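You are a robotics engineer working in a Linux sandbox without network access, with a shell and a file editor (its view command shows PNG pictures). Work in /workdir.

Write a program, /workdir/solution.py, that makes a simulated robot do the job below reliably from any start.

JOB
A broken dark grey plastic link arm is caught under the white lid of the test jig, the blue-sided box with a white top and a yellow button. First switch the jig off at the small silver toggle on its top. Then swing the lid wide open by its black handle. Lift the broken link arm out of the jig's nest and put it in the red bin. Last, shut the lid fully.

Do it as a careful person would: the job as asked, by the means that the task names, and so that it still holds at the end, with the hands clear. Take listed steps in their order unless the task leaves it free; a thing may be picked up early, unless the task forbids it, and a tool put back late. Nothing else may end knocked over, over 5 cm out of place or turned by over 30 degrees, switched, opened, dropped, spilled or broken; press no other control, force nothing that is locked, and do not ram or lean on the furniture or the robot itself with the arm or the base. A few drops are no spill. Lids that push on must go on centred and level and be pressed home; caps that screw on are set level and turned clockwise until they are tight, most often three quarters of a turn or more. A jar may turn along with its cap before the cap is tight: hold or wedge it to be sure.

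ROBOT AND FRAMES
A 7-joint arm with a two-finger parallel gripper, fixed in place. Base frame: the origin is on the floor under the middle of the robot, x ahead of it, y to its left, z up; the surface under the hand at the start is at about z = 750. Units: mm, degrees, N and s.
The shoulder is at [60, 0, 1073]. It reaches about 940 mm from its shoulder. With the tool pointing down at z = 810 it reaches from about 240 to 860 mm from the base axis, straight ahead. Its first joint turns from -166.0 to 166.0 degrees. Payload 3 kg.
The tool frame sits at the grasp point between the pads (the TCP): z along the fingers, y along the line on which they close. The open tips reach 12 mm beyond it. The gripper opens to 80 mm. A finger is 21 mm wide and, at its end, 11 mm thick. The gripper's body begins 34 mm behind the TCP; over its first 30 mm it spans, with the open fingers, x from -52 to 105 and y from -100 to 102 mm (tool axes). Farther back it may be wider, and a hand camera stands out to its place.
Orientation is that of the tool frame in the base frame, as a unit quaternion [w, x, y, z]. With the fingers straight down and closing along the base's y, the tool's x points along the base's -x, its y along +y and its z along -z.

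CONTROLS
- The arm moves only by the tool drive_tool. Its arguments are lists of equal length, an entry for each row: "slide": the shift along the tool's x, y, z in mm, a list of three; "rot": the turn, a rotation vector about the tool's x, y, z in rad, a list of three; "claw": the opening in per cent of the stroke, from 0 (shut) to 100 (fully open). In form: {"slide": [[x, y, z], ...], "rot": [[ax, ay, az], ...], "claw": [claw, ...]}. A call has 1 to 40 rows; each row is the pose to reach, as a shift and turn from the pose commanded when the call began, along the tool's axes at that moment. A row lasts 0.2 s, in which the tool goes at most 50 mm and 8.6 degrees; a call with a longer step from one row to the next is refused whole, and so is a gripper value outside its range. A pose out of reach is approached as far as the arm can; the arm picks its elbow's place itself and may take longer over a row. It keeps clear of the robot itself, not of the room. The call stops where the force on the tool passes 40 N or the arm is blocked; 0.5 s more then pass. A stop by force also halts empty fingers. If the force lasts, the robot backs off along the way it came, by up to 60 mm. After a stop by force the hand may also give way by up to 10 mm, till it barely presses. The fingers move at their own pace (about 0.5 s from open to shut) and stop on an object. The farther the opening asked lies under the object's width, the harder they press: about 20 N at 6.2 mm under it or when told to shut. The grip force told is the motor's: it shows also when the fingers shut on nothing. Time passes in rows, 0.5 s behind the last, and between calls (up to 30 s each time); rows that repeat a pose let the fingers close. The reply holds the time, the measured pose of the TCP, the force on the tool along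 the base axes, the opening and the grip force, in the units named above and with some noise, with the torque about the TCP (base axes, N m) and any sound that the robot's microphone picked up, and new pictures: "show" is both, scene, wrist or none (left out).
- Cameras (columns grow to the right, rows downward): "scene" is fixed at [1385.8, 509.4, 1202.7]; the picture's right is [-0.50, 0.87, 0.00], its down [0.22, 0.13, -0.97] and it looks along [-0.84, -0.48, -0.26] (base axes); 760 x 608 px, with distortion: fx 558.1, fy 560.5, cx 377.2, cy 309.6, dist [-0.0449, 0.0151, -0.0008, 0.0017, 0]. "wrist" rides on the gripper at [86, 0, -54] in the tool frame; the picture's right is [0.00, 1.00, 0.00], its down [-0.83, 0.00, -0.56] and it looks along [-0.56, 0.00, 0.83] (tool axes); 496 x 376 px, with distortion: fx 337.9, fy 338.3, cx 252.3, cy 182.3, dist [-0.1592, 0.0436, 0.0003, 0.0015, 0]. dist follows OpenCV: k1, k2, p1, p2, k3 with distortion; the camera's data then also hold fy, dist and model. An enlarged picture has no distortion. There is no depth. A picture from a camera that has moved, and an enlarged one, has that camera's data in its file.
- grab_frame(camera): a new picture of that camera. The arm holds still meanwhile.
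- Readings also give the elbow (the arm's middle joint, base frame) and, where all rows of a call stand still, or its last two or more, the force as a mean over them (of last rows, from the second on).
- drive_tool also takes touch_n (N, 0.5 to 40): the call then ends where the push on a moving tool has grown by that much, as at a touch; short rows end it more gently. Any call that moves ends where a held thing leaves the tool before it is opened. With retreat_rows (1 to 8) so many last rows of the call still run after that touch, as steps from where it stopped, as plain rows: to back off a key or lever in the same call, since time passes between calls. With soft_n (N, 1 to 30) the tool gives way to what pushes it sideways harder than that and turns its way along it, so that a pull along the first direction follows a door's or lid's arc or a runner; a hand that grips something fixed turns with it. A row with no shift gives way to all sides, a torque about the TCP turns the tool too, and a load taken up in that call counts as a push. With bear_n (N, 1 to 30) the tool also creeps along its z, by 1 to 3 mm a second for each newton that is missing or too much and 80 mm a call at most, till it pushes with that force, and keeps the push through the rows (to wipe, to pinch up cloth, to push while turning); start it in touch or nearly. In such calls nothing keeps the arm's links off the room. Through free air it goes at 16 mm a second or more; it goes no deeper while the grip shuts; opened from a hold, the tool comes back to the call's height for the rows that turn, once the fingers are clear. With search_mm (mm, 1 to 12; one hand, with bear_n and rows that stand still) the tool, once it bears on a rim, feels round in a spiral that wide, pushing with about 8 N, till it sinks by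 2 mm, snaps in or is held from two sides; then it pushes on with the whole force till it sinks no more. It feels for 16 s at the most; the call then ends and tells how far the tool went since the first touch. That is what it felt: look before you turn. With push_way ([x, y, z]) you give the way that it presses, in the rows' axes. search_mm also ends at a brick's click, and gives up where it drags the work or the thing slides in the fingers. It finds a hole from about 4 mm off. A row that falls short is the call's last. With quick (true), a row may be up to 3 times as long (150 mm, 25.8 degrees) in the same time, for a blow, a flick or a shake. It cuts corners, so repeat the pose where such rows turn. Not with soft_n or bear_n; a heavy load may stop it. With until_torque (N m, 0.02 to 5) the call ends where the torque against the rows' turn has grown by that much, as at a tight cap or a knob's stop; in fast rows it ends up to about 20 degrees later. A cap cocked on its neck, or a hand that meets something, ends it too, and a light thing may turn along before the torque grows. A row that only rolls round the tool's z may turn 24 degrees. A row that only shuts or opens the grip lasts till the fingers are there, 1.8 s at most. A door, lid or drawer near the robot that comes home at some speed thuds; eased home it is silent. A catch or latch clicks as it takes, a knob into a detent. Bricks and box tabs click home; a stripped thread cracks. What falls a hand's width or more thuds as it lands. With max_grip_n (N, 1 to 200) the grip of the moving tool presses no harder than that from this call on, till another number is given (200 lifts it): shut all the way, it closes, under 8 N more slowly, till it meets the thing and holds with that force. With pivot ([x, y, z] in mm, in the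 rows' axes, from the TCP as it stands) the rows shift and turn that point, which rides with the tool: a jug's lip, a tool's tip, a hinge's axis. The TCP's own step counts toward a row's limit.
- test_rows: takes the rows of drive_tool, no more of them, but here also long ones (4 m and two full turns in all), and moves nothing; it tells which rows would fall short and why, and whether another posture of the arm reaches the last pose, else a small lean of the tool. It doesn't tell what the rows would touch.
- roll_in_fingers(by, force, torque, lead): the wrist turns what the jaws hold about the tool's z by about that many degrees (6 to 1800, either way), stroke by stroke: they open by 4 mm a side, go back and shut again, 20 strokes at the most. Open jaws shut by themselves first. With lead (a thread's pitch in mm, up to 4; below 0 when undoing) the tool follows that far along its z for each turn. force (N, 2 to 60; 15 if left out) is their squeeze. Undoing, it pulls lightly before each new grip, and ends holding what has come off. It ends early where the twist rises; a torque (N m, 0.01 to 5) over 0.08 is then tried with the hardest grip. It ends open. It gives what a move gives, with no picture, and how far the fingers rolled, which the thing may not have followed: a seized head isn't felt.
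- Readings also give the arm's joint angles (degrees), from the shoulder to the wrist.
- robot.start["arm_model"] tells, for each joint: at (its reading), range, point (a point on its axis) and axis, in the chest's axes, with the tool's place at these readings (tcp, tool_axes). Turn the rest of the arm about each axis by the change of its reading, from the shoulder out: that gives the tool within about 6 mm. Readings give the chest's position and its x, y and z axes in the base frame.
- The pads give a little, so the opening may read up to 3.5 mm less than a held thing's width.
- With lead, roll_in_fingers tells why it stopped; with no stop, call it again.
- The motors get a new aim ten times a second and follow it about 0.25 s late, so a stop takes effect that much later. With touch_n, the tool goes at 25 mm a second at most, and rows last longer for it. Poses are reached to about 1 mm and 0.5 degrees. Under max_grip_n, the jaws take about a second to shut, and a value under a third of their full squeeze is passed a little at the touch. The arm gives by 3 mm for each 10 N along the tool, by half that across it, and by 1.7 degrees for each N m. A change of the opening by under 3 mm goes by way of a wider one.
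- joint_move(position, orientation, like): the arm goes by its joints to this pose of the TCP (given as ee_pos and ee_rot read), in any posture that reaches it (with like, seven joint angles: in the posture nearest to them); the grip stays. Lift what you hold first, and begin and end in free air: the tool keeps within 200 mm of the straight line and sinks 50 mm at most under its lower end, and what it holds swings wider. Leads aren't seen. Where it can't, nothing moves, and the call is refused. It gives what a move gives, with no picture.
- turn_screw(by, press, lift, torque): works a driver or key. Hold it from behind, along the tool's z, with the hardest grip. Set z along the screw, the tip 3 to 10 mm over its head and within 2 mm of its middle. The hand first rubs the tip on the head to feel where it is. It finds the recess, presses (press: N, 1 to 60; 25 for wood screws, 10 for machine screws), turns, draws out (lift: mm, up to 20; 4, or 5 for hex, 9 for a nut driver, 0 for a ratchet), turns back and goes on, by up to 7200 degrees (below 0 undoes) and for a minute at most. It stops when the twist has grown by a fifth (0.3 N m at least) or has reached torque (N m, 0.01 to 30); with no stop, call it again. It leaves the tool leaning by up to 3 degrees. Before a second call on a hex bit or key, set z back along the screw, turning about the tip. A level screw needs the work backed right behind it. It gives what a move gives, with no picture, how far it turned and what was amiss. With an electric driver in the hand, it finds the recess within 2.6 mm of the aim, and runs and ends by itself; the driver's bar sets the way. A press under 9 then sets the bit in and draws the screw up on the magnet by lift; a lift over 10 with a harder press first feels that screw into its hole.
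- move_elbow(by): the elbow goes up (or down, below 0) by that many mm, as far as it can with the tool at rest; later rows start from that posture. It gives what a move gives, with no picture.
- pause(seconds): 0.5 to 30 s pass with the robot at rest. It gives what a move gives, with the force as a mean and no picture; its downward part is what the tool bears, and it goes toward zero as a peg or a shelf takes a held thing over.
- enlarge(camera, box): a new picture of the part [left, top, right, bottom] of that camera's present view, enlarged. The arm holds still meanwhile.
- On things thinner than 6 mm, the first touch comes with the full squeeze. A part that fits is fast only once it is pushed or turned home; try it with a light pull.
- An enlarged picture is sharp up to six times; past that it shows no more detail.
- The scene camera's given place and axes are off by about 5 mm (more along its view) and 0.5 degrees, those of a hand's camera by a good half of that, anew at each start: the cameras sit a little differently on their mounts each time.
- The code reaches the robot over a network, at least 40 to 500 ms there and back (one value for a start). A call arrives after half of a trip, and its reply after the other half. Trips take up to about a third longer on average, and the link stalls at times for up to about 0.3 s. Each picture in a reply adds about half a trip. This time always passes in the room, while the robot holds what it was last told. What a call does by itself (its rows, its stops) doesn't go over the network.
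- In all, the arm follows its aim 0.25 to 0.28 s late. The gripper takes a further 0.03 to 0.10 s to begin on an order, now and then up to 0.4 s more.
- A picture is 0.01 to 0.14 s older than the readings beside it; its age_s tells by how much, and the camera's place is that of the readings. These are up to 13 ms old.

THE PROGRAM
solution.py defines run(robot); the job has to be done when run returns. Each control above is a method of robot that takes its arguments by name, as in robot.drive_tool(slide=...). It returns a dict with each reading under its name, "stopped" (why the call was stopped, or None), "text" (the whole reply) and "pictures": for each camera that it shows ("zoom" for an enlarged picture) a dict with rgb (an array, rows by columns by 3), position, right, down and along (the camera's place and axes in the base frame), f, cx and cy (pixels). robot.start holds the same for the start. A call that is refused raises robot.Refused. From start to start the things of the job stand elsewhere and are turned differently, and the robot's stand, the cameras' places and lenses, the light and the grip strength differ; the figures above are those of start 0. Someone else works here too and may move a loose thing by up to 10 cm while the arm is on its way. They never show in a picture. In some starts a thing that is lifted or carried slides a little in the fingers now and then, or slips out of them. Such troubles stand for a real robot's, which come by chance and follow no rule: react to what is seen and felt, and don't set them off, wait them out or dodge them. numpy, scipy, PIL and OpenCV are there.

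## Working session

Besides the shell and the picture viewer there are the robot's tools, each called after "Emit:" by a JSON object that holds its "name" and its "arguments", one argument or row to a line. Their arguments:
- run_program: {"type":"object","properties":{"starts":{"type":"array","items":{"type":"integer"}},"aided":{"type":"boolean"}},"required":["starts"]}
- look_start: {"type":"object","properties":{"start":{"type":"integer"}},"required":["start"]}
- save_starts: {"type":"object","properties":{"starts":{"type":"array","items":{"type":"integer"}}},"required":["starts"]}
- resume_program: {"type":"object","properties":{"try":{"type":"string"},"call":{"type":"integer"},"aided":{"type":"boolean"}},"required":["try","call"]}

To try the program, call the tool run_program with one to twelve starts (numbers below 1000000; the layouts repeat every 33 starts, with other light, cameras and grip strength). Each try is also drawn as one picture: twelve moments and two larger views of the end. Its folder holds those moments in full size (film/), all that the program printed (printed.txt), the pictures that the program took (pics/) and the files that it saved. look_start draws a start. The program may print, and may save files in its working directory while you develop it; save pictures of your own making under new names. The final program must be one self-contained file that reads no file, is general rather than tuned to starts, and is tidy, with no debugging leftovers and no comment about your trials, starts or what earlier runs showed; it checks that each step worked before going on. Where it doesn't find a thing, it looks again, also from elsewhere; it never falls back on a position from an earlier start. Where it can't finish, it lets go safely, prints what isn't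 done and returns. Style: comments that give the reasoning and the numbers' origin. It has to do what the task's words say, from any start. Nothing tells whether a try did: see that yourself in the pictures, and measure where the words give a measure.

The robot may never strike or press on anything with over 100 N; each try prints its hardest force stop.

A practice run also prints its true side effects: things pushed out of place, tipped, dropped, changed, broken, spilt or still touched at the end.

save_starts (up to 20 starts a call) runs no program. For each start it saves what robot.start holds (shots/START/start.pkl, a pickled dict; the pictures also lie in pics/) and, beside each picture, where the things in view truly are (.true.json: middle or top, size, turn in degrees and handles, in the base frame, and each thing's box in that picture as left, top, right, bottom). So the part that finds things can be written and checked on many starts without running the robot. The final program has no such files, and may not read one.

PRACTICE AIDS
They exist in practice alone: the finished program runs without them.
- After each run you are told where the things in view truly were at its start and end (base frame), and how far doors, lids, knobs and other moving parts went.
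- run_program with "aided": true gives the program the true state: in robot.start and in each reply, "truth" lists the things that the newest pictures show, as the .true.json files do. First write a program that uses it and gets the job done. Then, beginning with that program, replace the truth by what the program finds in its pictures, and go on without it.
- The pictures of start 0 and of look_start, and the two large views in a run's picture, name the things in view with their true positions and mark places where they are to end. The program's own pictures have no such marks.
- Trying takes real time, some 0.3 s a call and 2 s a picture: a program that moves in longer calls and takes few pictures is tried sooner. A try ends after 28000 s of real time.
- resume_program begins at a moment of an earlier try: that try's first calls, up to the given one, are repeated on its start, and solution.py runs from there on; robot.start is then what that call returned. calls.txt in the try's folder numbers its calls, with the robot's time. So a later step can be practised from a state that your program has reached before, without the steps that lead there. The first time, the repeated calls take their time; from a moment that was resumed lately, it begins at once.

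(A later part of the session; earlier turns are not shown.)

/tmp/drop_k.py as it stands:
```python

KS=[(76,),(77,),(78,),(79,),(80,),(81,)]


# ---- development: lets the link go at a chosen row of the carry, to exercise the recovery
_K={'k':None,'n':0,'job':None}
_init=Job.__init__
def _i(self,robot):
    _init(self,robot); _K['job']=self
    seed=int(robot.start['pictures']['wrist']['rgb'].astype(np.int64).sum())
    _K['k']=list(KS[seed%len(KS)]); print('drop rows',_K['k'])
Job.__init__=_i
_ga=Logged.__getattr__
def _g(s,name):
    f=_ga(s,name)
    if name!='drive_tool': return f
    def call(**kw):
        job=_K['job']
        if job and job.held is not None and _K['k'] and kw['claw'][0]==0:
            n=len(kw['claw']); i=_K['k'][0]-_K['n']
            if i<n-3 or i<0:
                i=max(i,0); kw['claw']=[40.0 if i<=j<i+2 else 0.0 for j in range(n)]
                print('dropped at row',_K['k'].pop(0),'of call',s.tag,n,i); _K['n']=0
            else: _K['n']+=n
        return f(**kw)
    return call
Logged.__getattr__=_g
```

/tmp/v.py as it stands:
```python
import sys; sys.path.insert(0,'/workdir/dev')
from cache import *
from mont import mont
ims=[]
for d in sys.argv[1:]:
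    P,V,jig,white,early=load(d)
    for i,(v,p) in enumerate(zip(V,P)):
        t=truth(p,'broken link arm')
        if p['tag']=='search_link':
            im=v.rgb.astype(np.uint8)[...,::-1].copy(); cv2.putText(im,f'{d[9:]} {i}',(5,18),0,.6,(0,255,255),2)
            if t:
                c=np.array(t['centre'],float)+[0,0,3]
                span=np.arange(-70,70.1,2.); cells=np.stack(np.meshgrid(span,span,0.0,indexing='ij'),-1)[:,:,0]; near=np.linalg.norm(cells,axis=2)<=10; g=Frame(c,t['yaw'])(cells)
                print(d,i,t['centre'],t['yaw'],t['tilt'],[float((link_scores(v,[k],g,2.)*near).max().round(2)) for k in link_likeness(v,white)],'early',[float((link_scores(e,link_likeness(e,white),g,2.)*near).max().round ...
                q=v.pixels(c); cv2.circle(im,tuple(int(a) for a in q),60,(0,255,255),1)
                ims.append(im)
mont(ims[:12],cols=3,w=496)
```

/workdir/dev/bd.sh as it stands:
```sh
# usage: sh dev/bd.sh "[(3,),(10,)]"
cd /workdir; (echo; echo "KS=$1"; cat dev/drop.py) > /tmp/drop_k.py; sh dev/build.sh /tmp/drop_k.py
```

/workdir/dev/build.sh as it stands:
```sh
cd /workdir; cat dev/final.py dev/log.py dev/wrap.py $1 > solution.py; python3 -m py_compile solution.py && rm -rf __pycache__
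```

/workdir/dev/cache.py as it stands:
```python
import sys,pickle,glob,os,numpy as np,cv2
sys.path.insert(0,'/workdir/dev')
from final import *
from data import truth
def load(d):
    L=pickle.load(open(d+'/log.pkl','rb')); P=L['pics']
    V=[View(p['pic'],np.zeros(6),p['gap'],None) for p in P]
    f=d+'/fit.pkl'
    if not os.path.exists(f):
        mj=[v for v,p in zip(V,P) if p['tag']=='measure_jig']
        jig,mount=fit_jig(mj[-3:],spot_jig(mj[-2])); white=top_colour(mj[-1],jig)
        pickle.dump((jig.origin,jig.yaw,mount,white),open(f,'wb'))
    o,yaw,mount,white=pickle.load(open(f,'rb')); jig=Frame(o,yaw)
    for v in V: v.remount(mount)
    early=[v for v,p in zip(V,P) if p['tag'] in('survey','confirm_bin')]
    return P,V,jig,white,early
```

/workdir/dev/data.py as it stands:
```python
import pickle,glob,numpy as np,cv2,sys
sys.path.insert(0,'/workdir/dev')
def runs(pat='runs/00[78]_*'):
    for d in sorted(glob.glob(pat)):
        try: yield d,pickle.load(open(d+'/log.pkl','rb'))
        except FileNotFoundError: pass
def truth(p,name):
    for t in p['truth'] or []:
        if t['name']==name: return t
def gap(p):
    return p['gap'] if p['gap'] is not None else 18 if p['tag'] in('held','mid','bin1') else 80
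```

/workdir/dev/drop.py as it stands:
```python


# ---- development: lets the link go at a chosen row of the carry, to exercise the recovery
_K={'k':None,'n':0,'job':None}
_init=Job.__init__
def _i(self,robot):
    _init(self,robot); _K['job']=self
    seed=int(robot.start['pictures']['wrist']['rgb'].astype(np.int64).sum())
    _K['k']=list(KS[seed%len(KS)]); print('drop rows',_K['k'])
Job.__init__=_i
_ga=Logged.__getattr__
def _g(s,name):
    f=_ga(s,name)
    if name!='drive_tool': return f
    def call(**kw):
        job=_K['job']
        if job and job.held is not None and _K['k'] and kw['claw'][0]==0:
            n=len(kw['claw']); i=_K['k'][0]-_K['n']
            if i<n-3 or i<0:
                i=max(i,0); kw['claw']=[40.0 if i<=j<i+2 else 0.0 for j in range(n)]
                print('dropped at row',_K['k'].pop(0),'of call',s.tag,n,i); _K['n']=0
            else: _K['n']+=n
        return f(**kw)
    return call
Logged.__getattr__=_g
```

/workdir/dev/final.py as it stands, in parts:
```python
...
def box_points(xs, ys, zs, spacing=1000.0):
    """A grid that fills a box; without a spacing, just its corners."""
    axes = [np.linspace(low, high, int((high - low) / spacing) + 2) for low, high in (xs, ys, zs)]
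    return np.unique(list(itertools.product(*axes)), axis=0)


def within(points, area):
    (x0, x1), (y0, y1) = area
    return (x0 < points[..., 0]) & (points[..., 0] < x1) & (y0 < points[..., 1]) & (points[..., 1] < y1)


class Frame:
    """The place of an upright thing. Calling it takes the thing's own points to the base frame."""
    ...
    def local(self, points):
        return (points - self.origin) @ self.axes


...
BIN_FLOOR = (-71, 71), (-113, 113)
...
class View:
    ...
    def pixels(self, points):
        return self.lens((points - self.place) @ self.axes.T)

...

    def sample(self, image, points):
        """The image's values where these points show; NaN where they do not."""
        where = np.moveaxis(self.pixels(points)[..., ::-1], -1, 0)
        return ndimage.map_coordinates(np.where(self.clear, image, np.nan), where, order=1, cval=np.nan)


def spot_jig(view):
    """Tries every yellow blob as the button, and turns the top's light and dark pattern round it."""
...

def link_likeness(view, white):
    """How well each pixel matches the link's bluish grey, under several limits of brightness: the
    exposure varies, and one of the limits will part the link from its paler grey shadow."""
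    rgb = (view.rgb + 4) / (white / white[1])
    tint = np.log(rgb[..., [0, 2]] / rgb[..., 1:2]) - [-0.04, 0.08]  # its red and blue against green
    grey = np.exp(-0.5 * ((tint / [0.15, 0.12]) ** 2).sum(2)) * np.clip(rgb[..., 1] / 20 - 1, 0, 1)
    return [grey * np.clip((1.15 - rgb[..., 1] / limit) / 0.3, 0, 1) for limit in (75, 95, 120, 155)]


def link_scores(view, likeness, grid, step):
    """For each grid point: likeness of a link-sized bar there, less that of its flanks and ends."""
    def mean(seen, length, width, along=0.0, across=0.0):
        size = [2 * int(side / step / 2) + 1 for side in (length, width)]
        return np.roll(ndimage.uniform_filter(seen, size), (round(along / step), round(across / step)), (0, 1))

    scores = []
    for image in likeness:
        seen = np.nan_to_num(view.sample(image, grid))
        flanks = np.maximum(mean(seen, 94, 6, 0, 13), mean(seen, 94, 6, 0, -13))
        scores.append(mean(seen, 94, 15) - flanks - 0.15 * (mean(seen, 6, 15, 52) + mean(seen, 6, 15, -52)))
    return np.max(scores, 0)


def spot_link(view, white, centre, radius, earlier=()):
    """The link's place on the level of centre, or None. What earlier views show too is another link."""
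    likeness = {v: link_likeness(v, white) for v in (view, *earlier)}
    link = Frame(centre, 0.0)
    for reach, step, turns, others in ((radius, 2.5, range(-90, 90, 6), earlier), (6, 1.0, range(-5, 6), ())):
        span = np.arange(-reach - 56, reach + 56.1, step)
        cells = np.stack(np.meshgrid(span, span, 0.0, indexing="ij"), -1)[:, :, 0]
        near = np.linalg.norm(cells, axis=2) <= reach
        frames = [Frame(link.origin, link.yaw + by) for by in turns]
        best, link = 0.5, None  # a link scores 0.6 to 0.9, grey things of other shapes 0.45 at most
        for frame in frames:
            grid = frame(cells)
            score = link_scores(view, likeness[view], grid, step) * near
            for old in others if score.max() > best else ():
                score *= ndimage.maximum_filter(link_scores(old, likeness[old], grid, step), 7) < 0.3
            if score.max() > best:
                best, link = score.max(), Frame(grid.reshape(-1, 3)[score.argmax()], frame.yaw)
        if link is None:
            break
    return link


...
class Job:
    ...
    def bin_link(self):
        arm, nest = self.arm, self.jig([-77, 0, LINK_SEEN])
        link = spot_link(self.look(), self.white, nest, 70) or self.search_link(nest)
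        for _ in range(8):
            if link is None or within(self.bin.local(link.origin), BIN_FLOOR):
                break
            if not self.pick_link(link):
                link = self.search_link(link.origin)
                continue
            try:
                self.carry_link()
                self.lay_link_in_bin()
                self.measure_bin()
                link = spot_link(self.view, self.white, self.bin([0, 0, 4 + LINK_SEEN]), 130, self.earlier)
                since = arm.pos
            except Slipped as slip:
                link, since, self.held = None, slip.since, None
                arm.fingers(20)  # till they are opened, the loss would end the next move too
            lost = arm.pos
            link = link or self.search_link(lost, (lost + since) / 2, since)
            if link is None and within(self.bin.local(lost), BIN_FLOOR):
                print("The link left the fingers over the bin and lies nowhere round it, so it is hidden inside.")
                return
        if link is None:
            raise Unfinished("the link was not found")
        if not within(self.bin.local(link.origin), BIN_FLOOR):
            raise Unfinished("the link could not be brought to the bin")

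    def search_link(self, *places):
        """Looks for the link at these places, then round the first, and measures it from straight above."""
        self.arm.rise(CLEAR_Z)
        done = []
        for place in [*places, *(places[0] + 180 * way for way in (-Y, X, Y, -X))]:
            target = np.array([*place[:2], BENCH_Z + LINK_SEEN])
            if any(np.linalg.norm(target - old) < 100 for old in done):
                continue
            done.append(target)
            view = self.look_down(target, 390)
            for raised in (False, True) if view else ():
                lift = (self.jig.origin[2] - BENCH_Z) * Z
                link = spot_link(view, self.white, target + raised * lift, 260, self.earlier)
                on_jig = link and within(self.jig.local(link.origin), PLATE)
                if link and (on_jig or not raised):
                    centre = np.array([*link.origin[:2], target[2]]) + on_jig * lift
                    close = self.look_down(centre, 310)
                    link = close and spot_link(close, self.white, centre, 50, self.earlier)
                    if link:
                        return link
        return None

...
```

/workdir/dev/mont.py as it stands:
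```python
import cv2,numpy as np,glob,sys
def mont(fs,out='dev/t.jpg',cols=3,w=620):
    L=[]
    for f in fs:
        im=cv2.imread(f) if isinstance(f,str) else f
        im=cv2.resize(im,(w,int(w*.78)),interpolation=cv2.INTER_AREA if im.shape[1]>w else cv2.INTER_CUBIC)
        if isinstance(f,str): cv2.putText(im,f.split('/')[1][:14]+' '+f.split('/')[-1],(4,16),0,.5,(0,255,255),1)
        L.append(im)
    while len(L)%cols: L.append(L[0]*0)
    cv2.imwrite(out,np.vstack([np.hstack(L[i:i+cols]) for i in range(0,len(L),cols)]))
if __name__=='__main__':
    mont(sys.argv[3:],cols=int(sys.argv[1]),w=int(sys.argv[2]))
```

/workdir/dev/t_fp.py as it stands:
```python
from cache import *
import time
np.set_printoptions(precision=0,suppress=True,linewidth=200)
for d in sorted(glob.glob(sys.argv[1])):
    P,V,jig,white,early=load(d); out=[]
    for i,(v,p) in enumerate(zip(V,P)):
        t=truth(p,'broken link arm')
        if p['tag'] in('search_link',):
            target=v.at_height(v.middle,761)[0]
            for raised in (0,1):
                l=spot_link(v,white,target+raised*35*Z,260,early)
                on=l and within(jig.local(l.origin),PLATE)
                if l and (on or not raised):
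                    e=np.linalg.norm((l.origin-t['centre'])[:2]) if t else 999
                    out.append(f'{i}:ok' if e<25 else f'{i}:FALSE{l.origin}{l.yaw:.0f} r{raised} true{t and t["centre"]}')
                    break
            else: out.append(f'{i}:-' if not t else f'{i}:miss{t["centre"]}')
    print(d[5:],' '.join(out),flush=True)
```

View /workdir/dev/t.jpg

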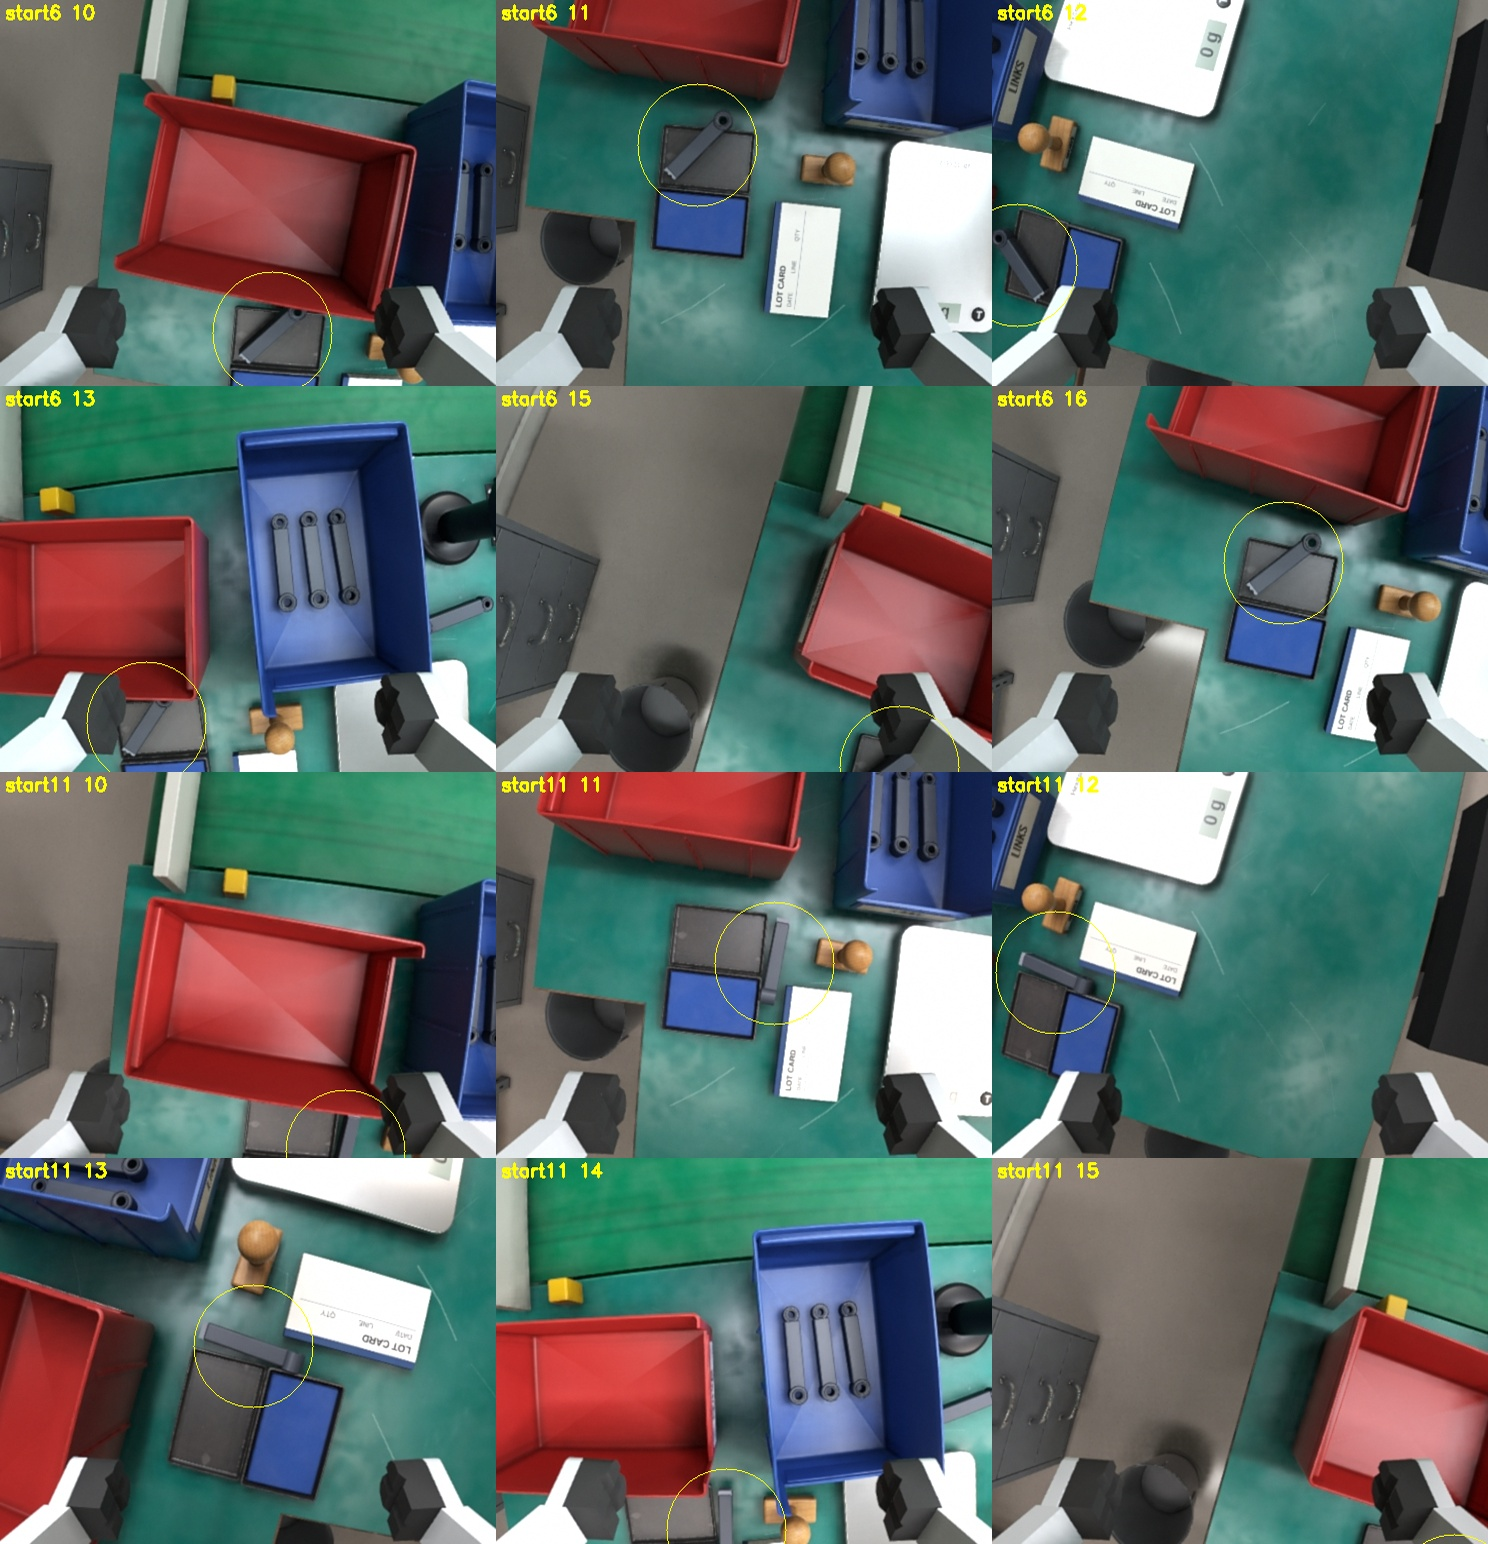

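```bash
cd /workdir && cat > dev/t_tint.py <<'E'
from cache import *
np.set_printoptions(precision=2,suppress=True,linewidth=200)
def tint(v,white,pts):
    c=np.array([v.sample(v.rgb[...,k],pts) for k in range(3)]).T
    if not np.isfinite(c).all(): return None
    rgb=(c+4)/(white/white[1]); t=np.log(rgb[:,[0,2]]/rgb[:,1:2])
    return np.r_[np.median(t,0),np.std(t[:,1]-t[:,0]),np.median(rgb[:,1])]
rows=[];pads=[]
for d in sorted(glob.glob('runs/01[1-7]_*')):
    P,V,jig,white,early=load(d); A=[];B=[]
    lid=[truth(p,'tester lid') for p in P if truth(p,'tester lid')][0]['centre']
    pad=np.array([643+lid[0]-610,322+lid[1]+475,756.])
    for i,(v,p) in enumerate(zip(V,P)):
        t=truth(p,'broken link arm')
        if p['tag'] in('search_link','bin_link','measure_bin') and t and p['gap']>70:
            a=tint(v,white,Frame(t['centre'],t['yaw'])(box_points((-25,25),(-3,3),(6,6),2)))
            if a is not None and a[0]<.4 and abs(a[1])<.35: A.append(a); rows.append([*a,t['centre'][0]>740,t['centre'][2]>785])
        if p['tag'] in('search_link','confirm_bin'):
            b=tint(v,white,pad+box_points((-15,15),(-25,25),(0,0),3))
            if b is not None and b[0]<.2: B.append(b); pads.append(b)
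    print(d[5:],'link',np.median(A,0) if A else '', 'pad',np.median(B,0) if B else '')
R=np.array(rows)
for n,m in (('bench',(R[:,4]==0)&(R[:,5]==0)),('jig',R[:,5]==1),('bin',R[:,4]==1)):
    print(n,m.sum(),[np.percentile(x,[2,10,50,90,98]) for x in (R[m,0],R[m,1],R[m,1]-R[m,0])])
R=np.array(pads); print('pad',[np.percentile(x,[2,10,50,90,98]) for x in (R[:,0],R[:,1],R[:,1]-R[:,0])])
E
python3 dev/t_tint.py
```

```text
011_start10 link [-0.02  0.07  0.01 77.57] pad [ 0.03 -0.03  0.02 82.71]
011_start11 link [ 0.    0.08  0.01 97.66] pad 
011_start13 link [ -0.05   0.13   0.01 122.1 ] pad 
011_start6 link [-0.02  0.07  0.01 91.27] pad 
011_start7 link [-0.01  0.08  0.01 72.63] pad [ 0.03 -0.01  0.02 66.86]
011_start9 link [-0.02  0.08  0.01 83.36] pad 
012_start14 link [-0.05  0.09  0.01 87.97] pad 
012_start15 link [-0.04  0.08  0.01 67.29] pad 
012_start16 link [-0.06  0.1   0.01 92.24] pad [  0.03  -0.01   0.01 107.7 ]
012_start17 link [ -0.03   0.06   0.01 104.35] pad 
013_start18 link [-0.05  0.09  0.01 87.51] pad [  0.03  -0.01   0.01 105.76]
013_start19 link [-0.04  0.08  0.01 80.14] pad 
013_start20 link [-0.09  0.11  0.01 92.22] pad [ 0.    0.    0.02 91.42]
013_start21 link [ -0.02   0.09   0.01 102.28] pad [  0.06  -0.02   0.01 121.15]
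013_start22 link [-0.03  0.08  0.01 79.58] pad [ 0.05 -0.01  0.02 61.85]
013_start23 link [-0.05  0.08  0.01 89.  ] pad 
014_start19 link [-0.04  0.08  0.01 83.82] pad [ 0.04 -0.01  0.02 75.99]
014_start23 link [-0.05  0.08  0.01 91.03] pad 
014_start24 link [-0.05  0.08  0.01 97.01] pad 
014_start25 link [-0.05  0.13  0.01 88.17] pad 
014_start26 link [ -0.04   0.07   0.01 109.09] pad 
014_start27 link [-0.04  0.07  0.01 92.38] pad [ 0.05 -0.03  0.02 89.89]
014_start28 link [-0.04  0.07  0.01 92.68] pad 
014_start29 link [-0.04  0.06  0.01 71.67] pad [ 0.06 -0.04  0.02 57.82]
015_start22 link [-0.05  0.09  0.01 71.88] pad 
015_start23 link [-0.05  0.07  0.01 75.59] pad 
015_start25 link [-0.05  0.14  0.01 93.97] pad 
015_start26 link [ -0.04   0.07   0.01 108.22] pad 
015_start27 link [ -0.03   0.07   0.01 104.56] pad [ 0.06 -0.03  0.02 90.08]
015_start30 link [-0.04  0.09  0.01 66.43] pad [ 0.05 -0.01  0.02 58.85]
015_start31 link [-0.01  0.06  0.01 73.72] pad [ 0.07 -0.04  0.02 72.45]
015_start32 link [-0.04  0.09  0.01 76.96] pad 
016_start1 link [-0.02  0.08  0.01 84.34] pad 
016_start3 link [-0.02  0.08  0.01 87.76] pad [ 0.04 -0.02  0.02 97.67]
016_start4 link [-0.03  0.08  0.01 93.29] pad [ 0.04 -0.02  0.02 79.95]
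016_start5 link [-0.02  0.06  0.01 81.94] pad 
016_start8 link [-0.01  0.09  0.01 76.02] pad 
017_start0 link [-0.05  0.1   0.01 78.22] pad 
017_start10 link [-0.05  0.07  0.01 76.26] pad [ 0.04 -0.02  0.02 64.97]
017_start11 link [ -0.03   0.06   0.01 102.16] pad [  0.04  -0.03   0.01 105.74]
017_start12 link [-0.05  0.08  0.01 72.44] pad 
017_start2 link [-0.02  0.09  0.01 67.54] pad [ 0.05 -0.01  0.01 79.65]
017_start6 link [-0.04  0.07  0.01 95.14] pad [  0.02  -0.01   0.06 101.01]
017_start7 link [-0.04  0.08  0.01 68.47] pad [ 0.03 -0.01  0.02 66.99]
017_start9 link [-0.04  0.09  0.01 79.73] pad [ 0.04 -0.01  0.02 62.16]
bench 92 [array([-0.07, -0.05, -0.04, -0.02, -0.01]), array([0.06, 0.06, 0.08, 0.1 , 0.13]), array([0.07, 0.1 , 0.12, 0.15, 0.18])]
jig 70 [array([-0.06, -0.06, -0.04, -0.03, -0.03]), array([0.06, 0.07, 0.08, 0.1 , 0.14]), array([0.1 , 0.1 , 0.12, 0.16, 0.2 ])]
bin 37 [array([-0.02, -0.01,  0.01,  0.03,  0.05]), array([0.04, 0.04, 0.07, 0.1 , 0.12]), array([0.01, 0.03, 0.06, 0.09, 0.12])]
pad [array([0.01, 0.03, 0.05, 0.06, 0.07]), array([-0.04, -0.03, -0.01, -0.01, -0.01]), array([-0.11, -0.09, -0.06, -0.04, -0.01])]
```

```bash
cd /workdir && python3 - <<'E'
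s=open('dev/final.py').read()
def rep(a,b):
    global s
    assert s.count(a)==1,a
    s=s.replace(a,b)
i=s.index('def link_likeness'); j=s.index('def spot_link')
s=s[:i]+'''def link_likeness(view, white):
    """Maps of how well each pixel matches the link's bluish grey; one of them will set it off well.

    The exposure varies, so several limits of brightness part it from its paler shadow. Its blue cast
    parts it from the ink pad's neutral grey, but fades in the red bin, so it is asked in half the maps.
    """
    rgb = (view.rgb + 4) / (white / white[1])
    red, blue = np.log(rgb[..., 0] / rgb[..., 1]), np.log(rgb[..., 2] / rgb[..., 1])  # -0.04 and 0.08 on the link
    grey = np.exp(-0.5 * (((red + 0.04) / 0.15) ** 2 + ((blue - 0.08) / 0.12) ** 2))
    grey *= np.clip(rgb[..., 1] / 20 - 1, 0, 1)  # not black
    bluish = grey * np.clip((blue - red - 0.01) / 0.05, 0, 1)
    return np.array([tint * np.clip((1.15 - rgb[..., 1] / limit) / 0.3, 0, 1)
                     for tint in (grey, bluish) for limit in (75, 95, 120, 155)])


def link_scores(view, likeness, grid, step):
    """For each grid point: likeness of a link-sized bar there, less that of its flanks and ends."""
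    seen = np.nan_to_num(view.sample(likeness, grid))

    def mean(length, width):
        return ndimage.uniform_filter(seen, [1, *(2 * int(side / step / 2) + 1 for side in (length, width))])

    def either_side(values, distance, axis):
        return [np.roll(values, sign * round(distance / step), axis) for sign in (1, -1)]

    flanks, ends = either_side(mean(94, 6), 13, 2), either_side(mean(6, 15), 52, 1)
    return (mean(94, 15) - np.maximum(*flanks) - 0.15 * sum(ends)).max(0)


'''+s[j:]
rep('''    def sample(self, image, points):
        """The image's values where these points show; NaN where they do not."""
        where = np.moveaxis(self.pixels(points)[..., ::-1], -1, 0)
        return ndimage.map_coordinates(np.where(self.clear, image, np.nan), where, order=1, cval=np.nan)
''','''    def sample(self, image, points):
        """The values of an image, or of a stack of them, where these points show; NaN where they do not."""
        where = np.moveaxis(self.pixels(points)[..., ::-1], -1, 0)
        layers = np.where(self.clear, image, np.nan).reshape(-1, *self.clear.shape)
        values = [ndimage.map_coordinates(layer, where, order=1, cval=np.nan) for layer in layers]
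        return np.reshape(values, image.shape[:-2] + points.shape[:-1])
''')
rep('''            if link is None and within(self.bin.local(lost), BIN_FLOOR):
                print("The link left the fingers over the bin and lies nowhere round it, so it is hidden inside.")
''','''            if link is None and within(self.bin.local(np.array([lost, since])), BIN_FLOOR).all():
                print("The link is not to be seen, but it left the fingers over the bin and lies nowhere round it.")
''')
rep("        for _ in range(8):\n            if link is None or","        for _ in range(12):\n            if link is None or")
rep('''        """Looks for the link at these places, then round the first, and measures it from straight above."""''','''        """Looks for the link at these places, then round them, and measures it from straight above."""''')
rep('''        for place in [*places, *(places[0] + 180 * way for way in (-Y, X, Y, -X))]:''','''        for place in [*places, *(place + 180 * way for place in places for way in (-Y, X, Y, -X))]:''')
open('dev/final.py','w').write(s)
E
sed -i 's/link_scores(v,\[k\],g,2.)/link_scores(v,k[None],g,2.)/' /tmp/v.py; python3 /tmp/v.py runs/017_start6 runs/017_start11 | cut -c1-130; time python3 dev/t_fp.py 'runs/017_start6'
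```

```text
runs/017_start6 10 [662.0, 330.0, 766.0] 140.0 5 [0.009999999776482582, 0.019999999552965164, 0.23999999463558197, 0.2700000107288
runs/017_start6 11 [662.0, 330.0, 766.0] 140.0 5 [0.11999999731779099, 0.14000000059604645, 0.20000000298023224, 0.180000007152557
runs/017_start6 12 [662.0, 330.0, 766.0] 140.0 5 [0.05999999865889549, 0.3700000047683716, 0.3799999952316284, 0.3799999952316284,
runs/017_start6 13 [662.0, 330.0, 766.0] 140.0 5 [0.009999999776482582, 0.10000000149011612, 0.18000000715255737, 0.05000000074505
runs/017_start6 15 [662.0, 330.0, 766.0] 140.0 5 [0.0, 0.0, 0.0, 0.0, 0.0, 0.0, 0.0, 0.0] early [0.0, 0.0, 0.0, 0.0199999995529651
runs/017_start6 16 [662.0, 330.0, 766.0] 140.0 5 [0.11999999731779099, 0.11999999731779099, 0.1599999964237213, 0.0599999986588954
runs/017_start11 10 [633.0, 253.0, 759.0] -5.0 90 [-0.0, 0.0, 0.3400000035762787, 0.49000000953674316, 0.09000000357627869, 0.1099
runs/017_start11 11 [633.0, 253.0, 759.0] -5.0 90 [0.1599999964237213, 0.2199999988079071, 0.17000000178813934, 0.3600000143051147
runs/017_start11 12 [633.0, 253.0, 759.0] -5.0 90 [0.05000000074505806, 0.36000001430511475, 0.550000011920929, 0.5400000214576721
runs/017_start11 13 [633.0, 253.0, 759.0] -5.0 90 [0.1899999976158142, 0.12999999523162842, 0.4000000059604645, 0.3899999856948852
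runs/017_start11 14 [633.0, 253.0, 759.0] -5.0 90 [0.019999999552965164, 0.07999999821186066, 0.029999999329447746, 0.300000011920
runs/017_start11 15 [633.0, 253.0, 759.0] -5.0 90 [0.0, 0.0, 0.0, 0.0, 0.0, 0.0, 0.0, 0.0] early [0.0, 0.09000000357627869, 0.0599
runs/017_start11 16 [633.0, 253.0, 759.0] -5.0 90 [0.05000000074505806, 0.05000000074505806, 0.07000000029802322, 0.60000002384185
runs/017_start11 17 [633.0, 253.0, 759.0] -5.0 90 [0.20000000298023224, 0.1599999964237213, 0.4099999964237213, 0.3799999952316284
017_start6 10:ok 11:ok 12:miss[662.0, 330.0, 766.0] 13:miss[662.0, 330.0, 766.0] 14:- 15:miss[662.0, 330.0, 766.0] 16:ok
real	0m24.941s
user	0m24.520s
sys	0m0.628s
```

```bash
cd /workdir && (python3 dev/t_fp.py 'runs/01[235]_*' > /tmp/fp1.txt & python3 dev/t_fp.py 'runs/01[47]_*' > /tmp/fp2.txt; wait); cat /tmp/fp1.txt /tmp/fp2.txt | sed -e 's/miss\[[^]]*\]/m/g'
```

```text
012_start14 10:ok 11:ok
012_start15 10:ok 11:ok
012_start16 10:ok 11:ok 13:ok 14:ok
012_start17 10:ok 11:ok 13:ok 14:ok
013_start18 10:ok 11:ok
013_start19 10:ok 11:ok
013_start20 10:m 11:ok 12:ok
013_start21 10:m 11:ok 12:ok 14:ok 15:ok
013_start22 10:m 11:ok 12:ok 13:ok 14:ok 15:ok 16:ok 17:ok 18:ok 19:ok 20:ok 21:ok 22:ok 23:ok 24:ok 25:ok 26:ok
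013_start23 10:ok 11:ok 12:ok 13:ok
015_start22 10:ok 11:ok 12:- 13:- 14:ok 15:ok
015_start23 10:ok 11:ok
015_start25 10:ok 11:ok
015_start26 10:ok 11:ok 12:ok 13:ok
015_start27 10:ok 11:ok 12:ok 13:ok 14:ok 15:m 16:ok 17:ok 18:ok 19:m
015_start30 10:ok 11:ok
015_start31 10:m 11:ok 12:ok
015_start32 10:ok 11:ok
014_start19 10:m 11:ok 12:ok 13:ok 14:ok 15:ok
014_start23 10:m 11:m 12:m 13:m 14:m 15:m 16:m 17:m 18:m 19:m 20:m 21:m 22:m 23:m 24:m 25:m 26:m 27:m
014_start24 10:m 11:ok 12:ok 13:ok 14:ok
014_start25 10:ok 11:ok
014_start26 10:ok 11:ok 12:ok 13:ok 14:ok 15:ok
014_start27 10:ok 11:ok
014_start28 10:m 11:ok 12:ok 13:ok
014_start29 10:ok 11:ok
017_start0 10:ok 11:ok 12:ok 13:ok 14:ok 15:ok
017_start10 10:ok 11:ok 12:m 13:FALSE[439. 161. 761.]-16 r0 true[407.0, 169.0, 759.0] 14:ok
017_start11 10:m 11:ok 12:ok 13:ok 14:m 15:m 16:ok 17:ok
017_start12 10:ok 11:ok 12:ok 13:ok
017_start2 10:ok 11:ok
017_start6 10:ok 11:ok 12:m 13:m 14:- 15:m 16:ok
017_start7 10:ok 11:ok 12:ok 13:ok 14:ok 15:ok
017_start9 10:ok 11:ok
```

```bash
cd /workdir && sh dev/bd.sh "[(76,),(77,),(78,),(79,),(80,),(81,)]"
```

```text
(no output)
```

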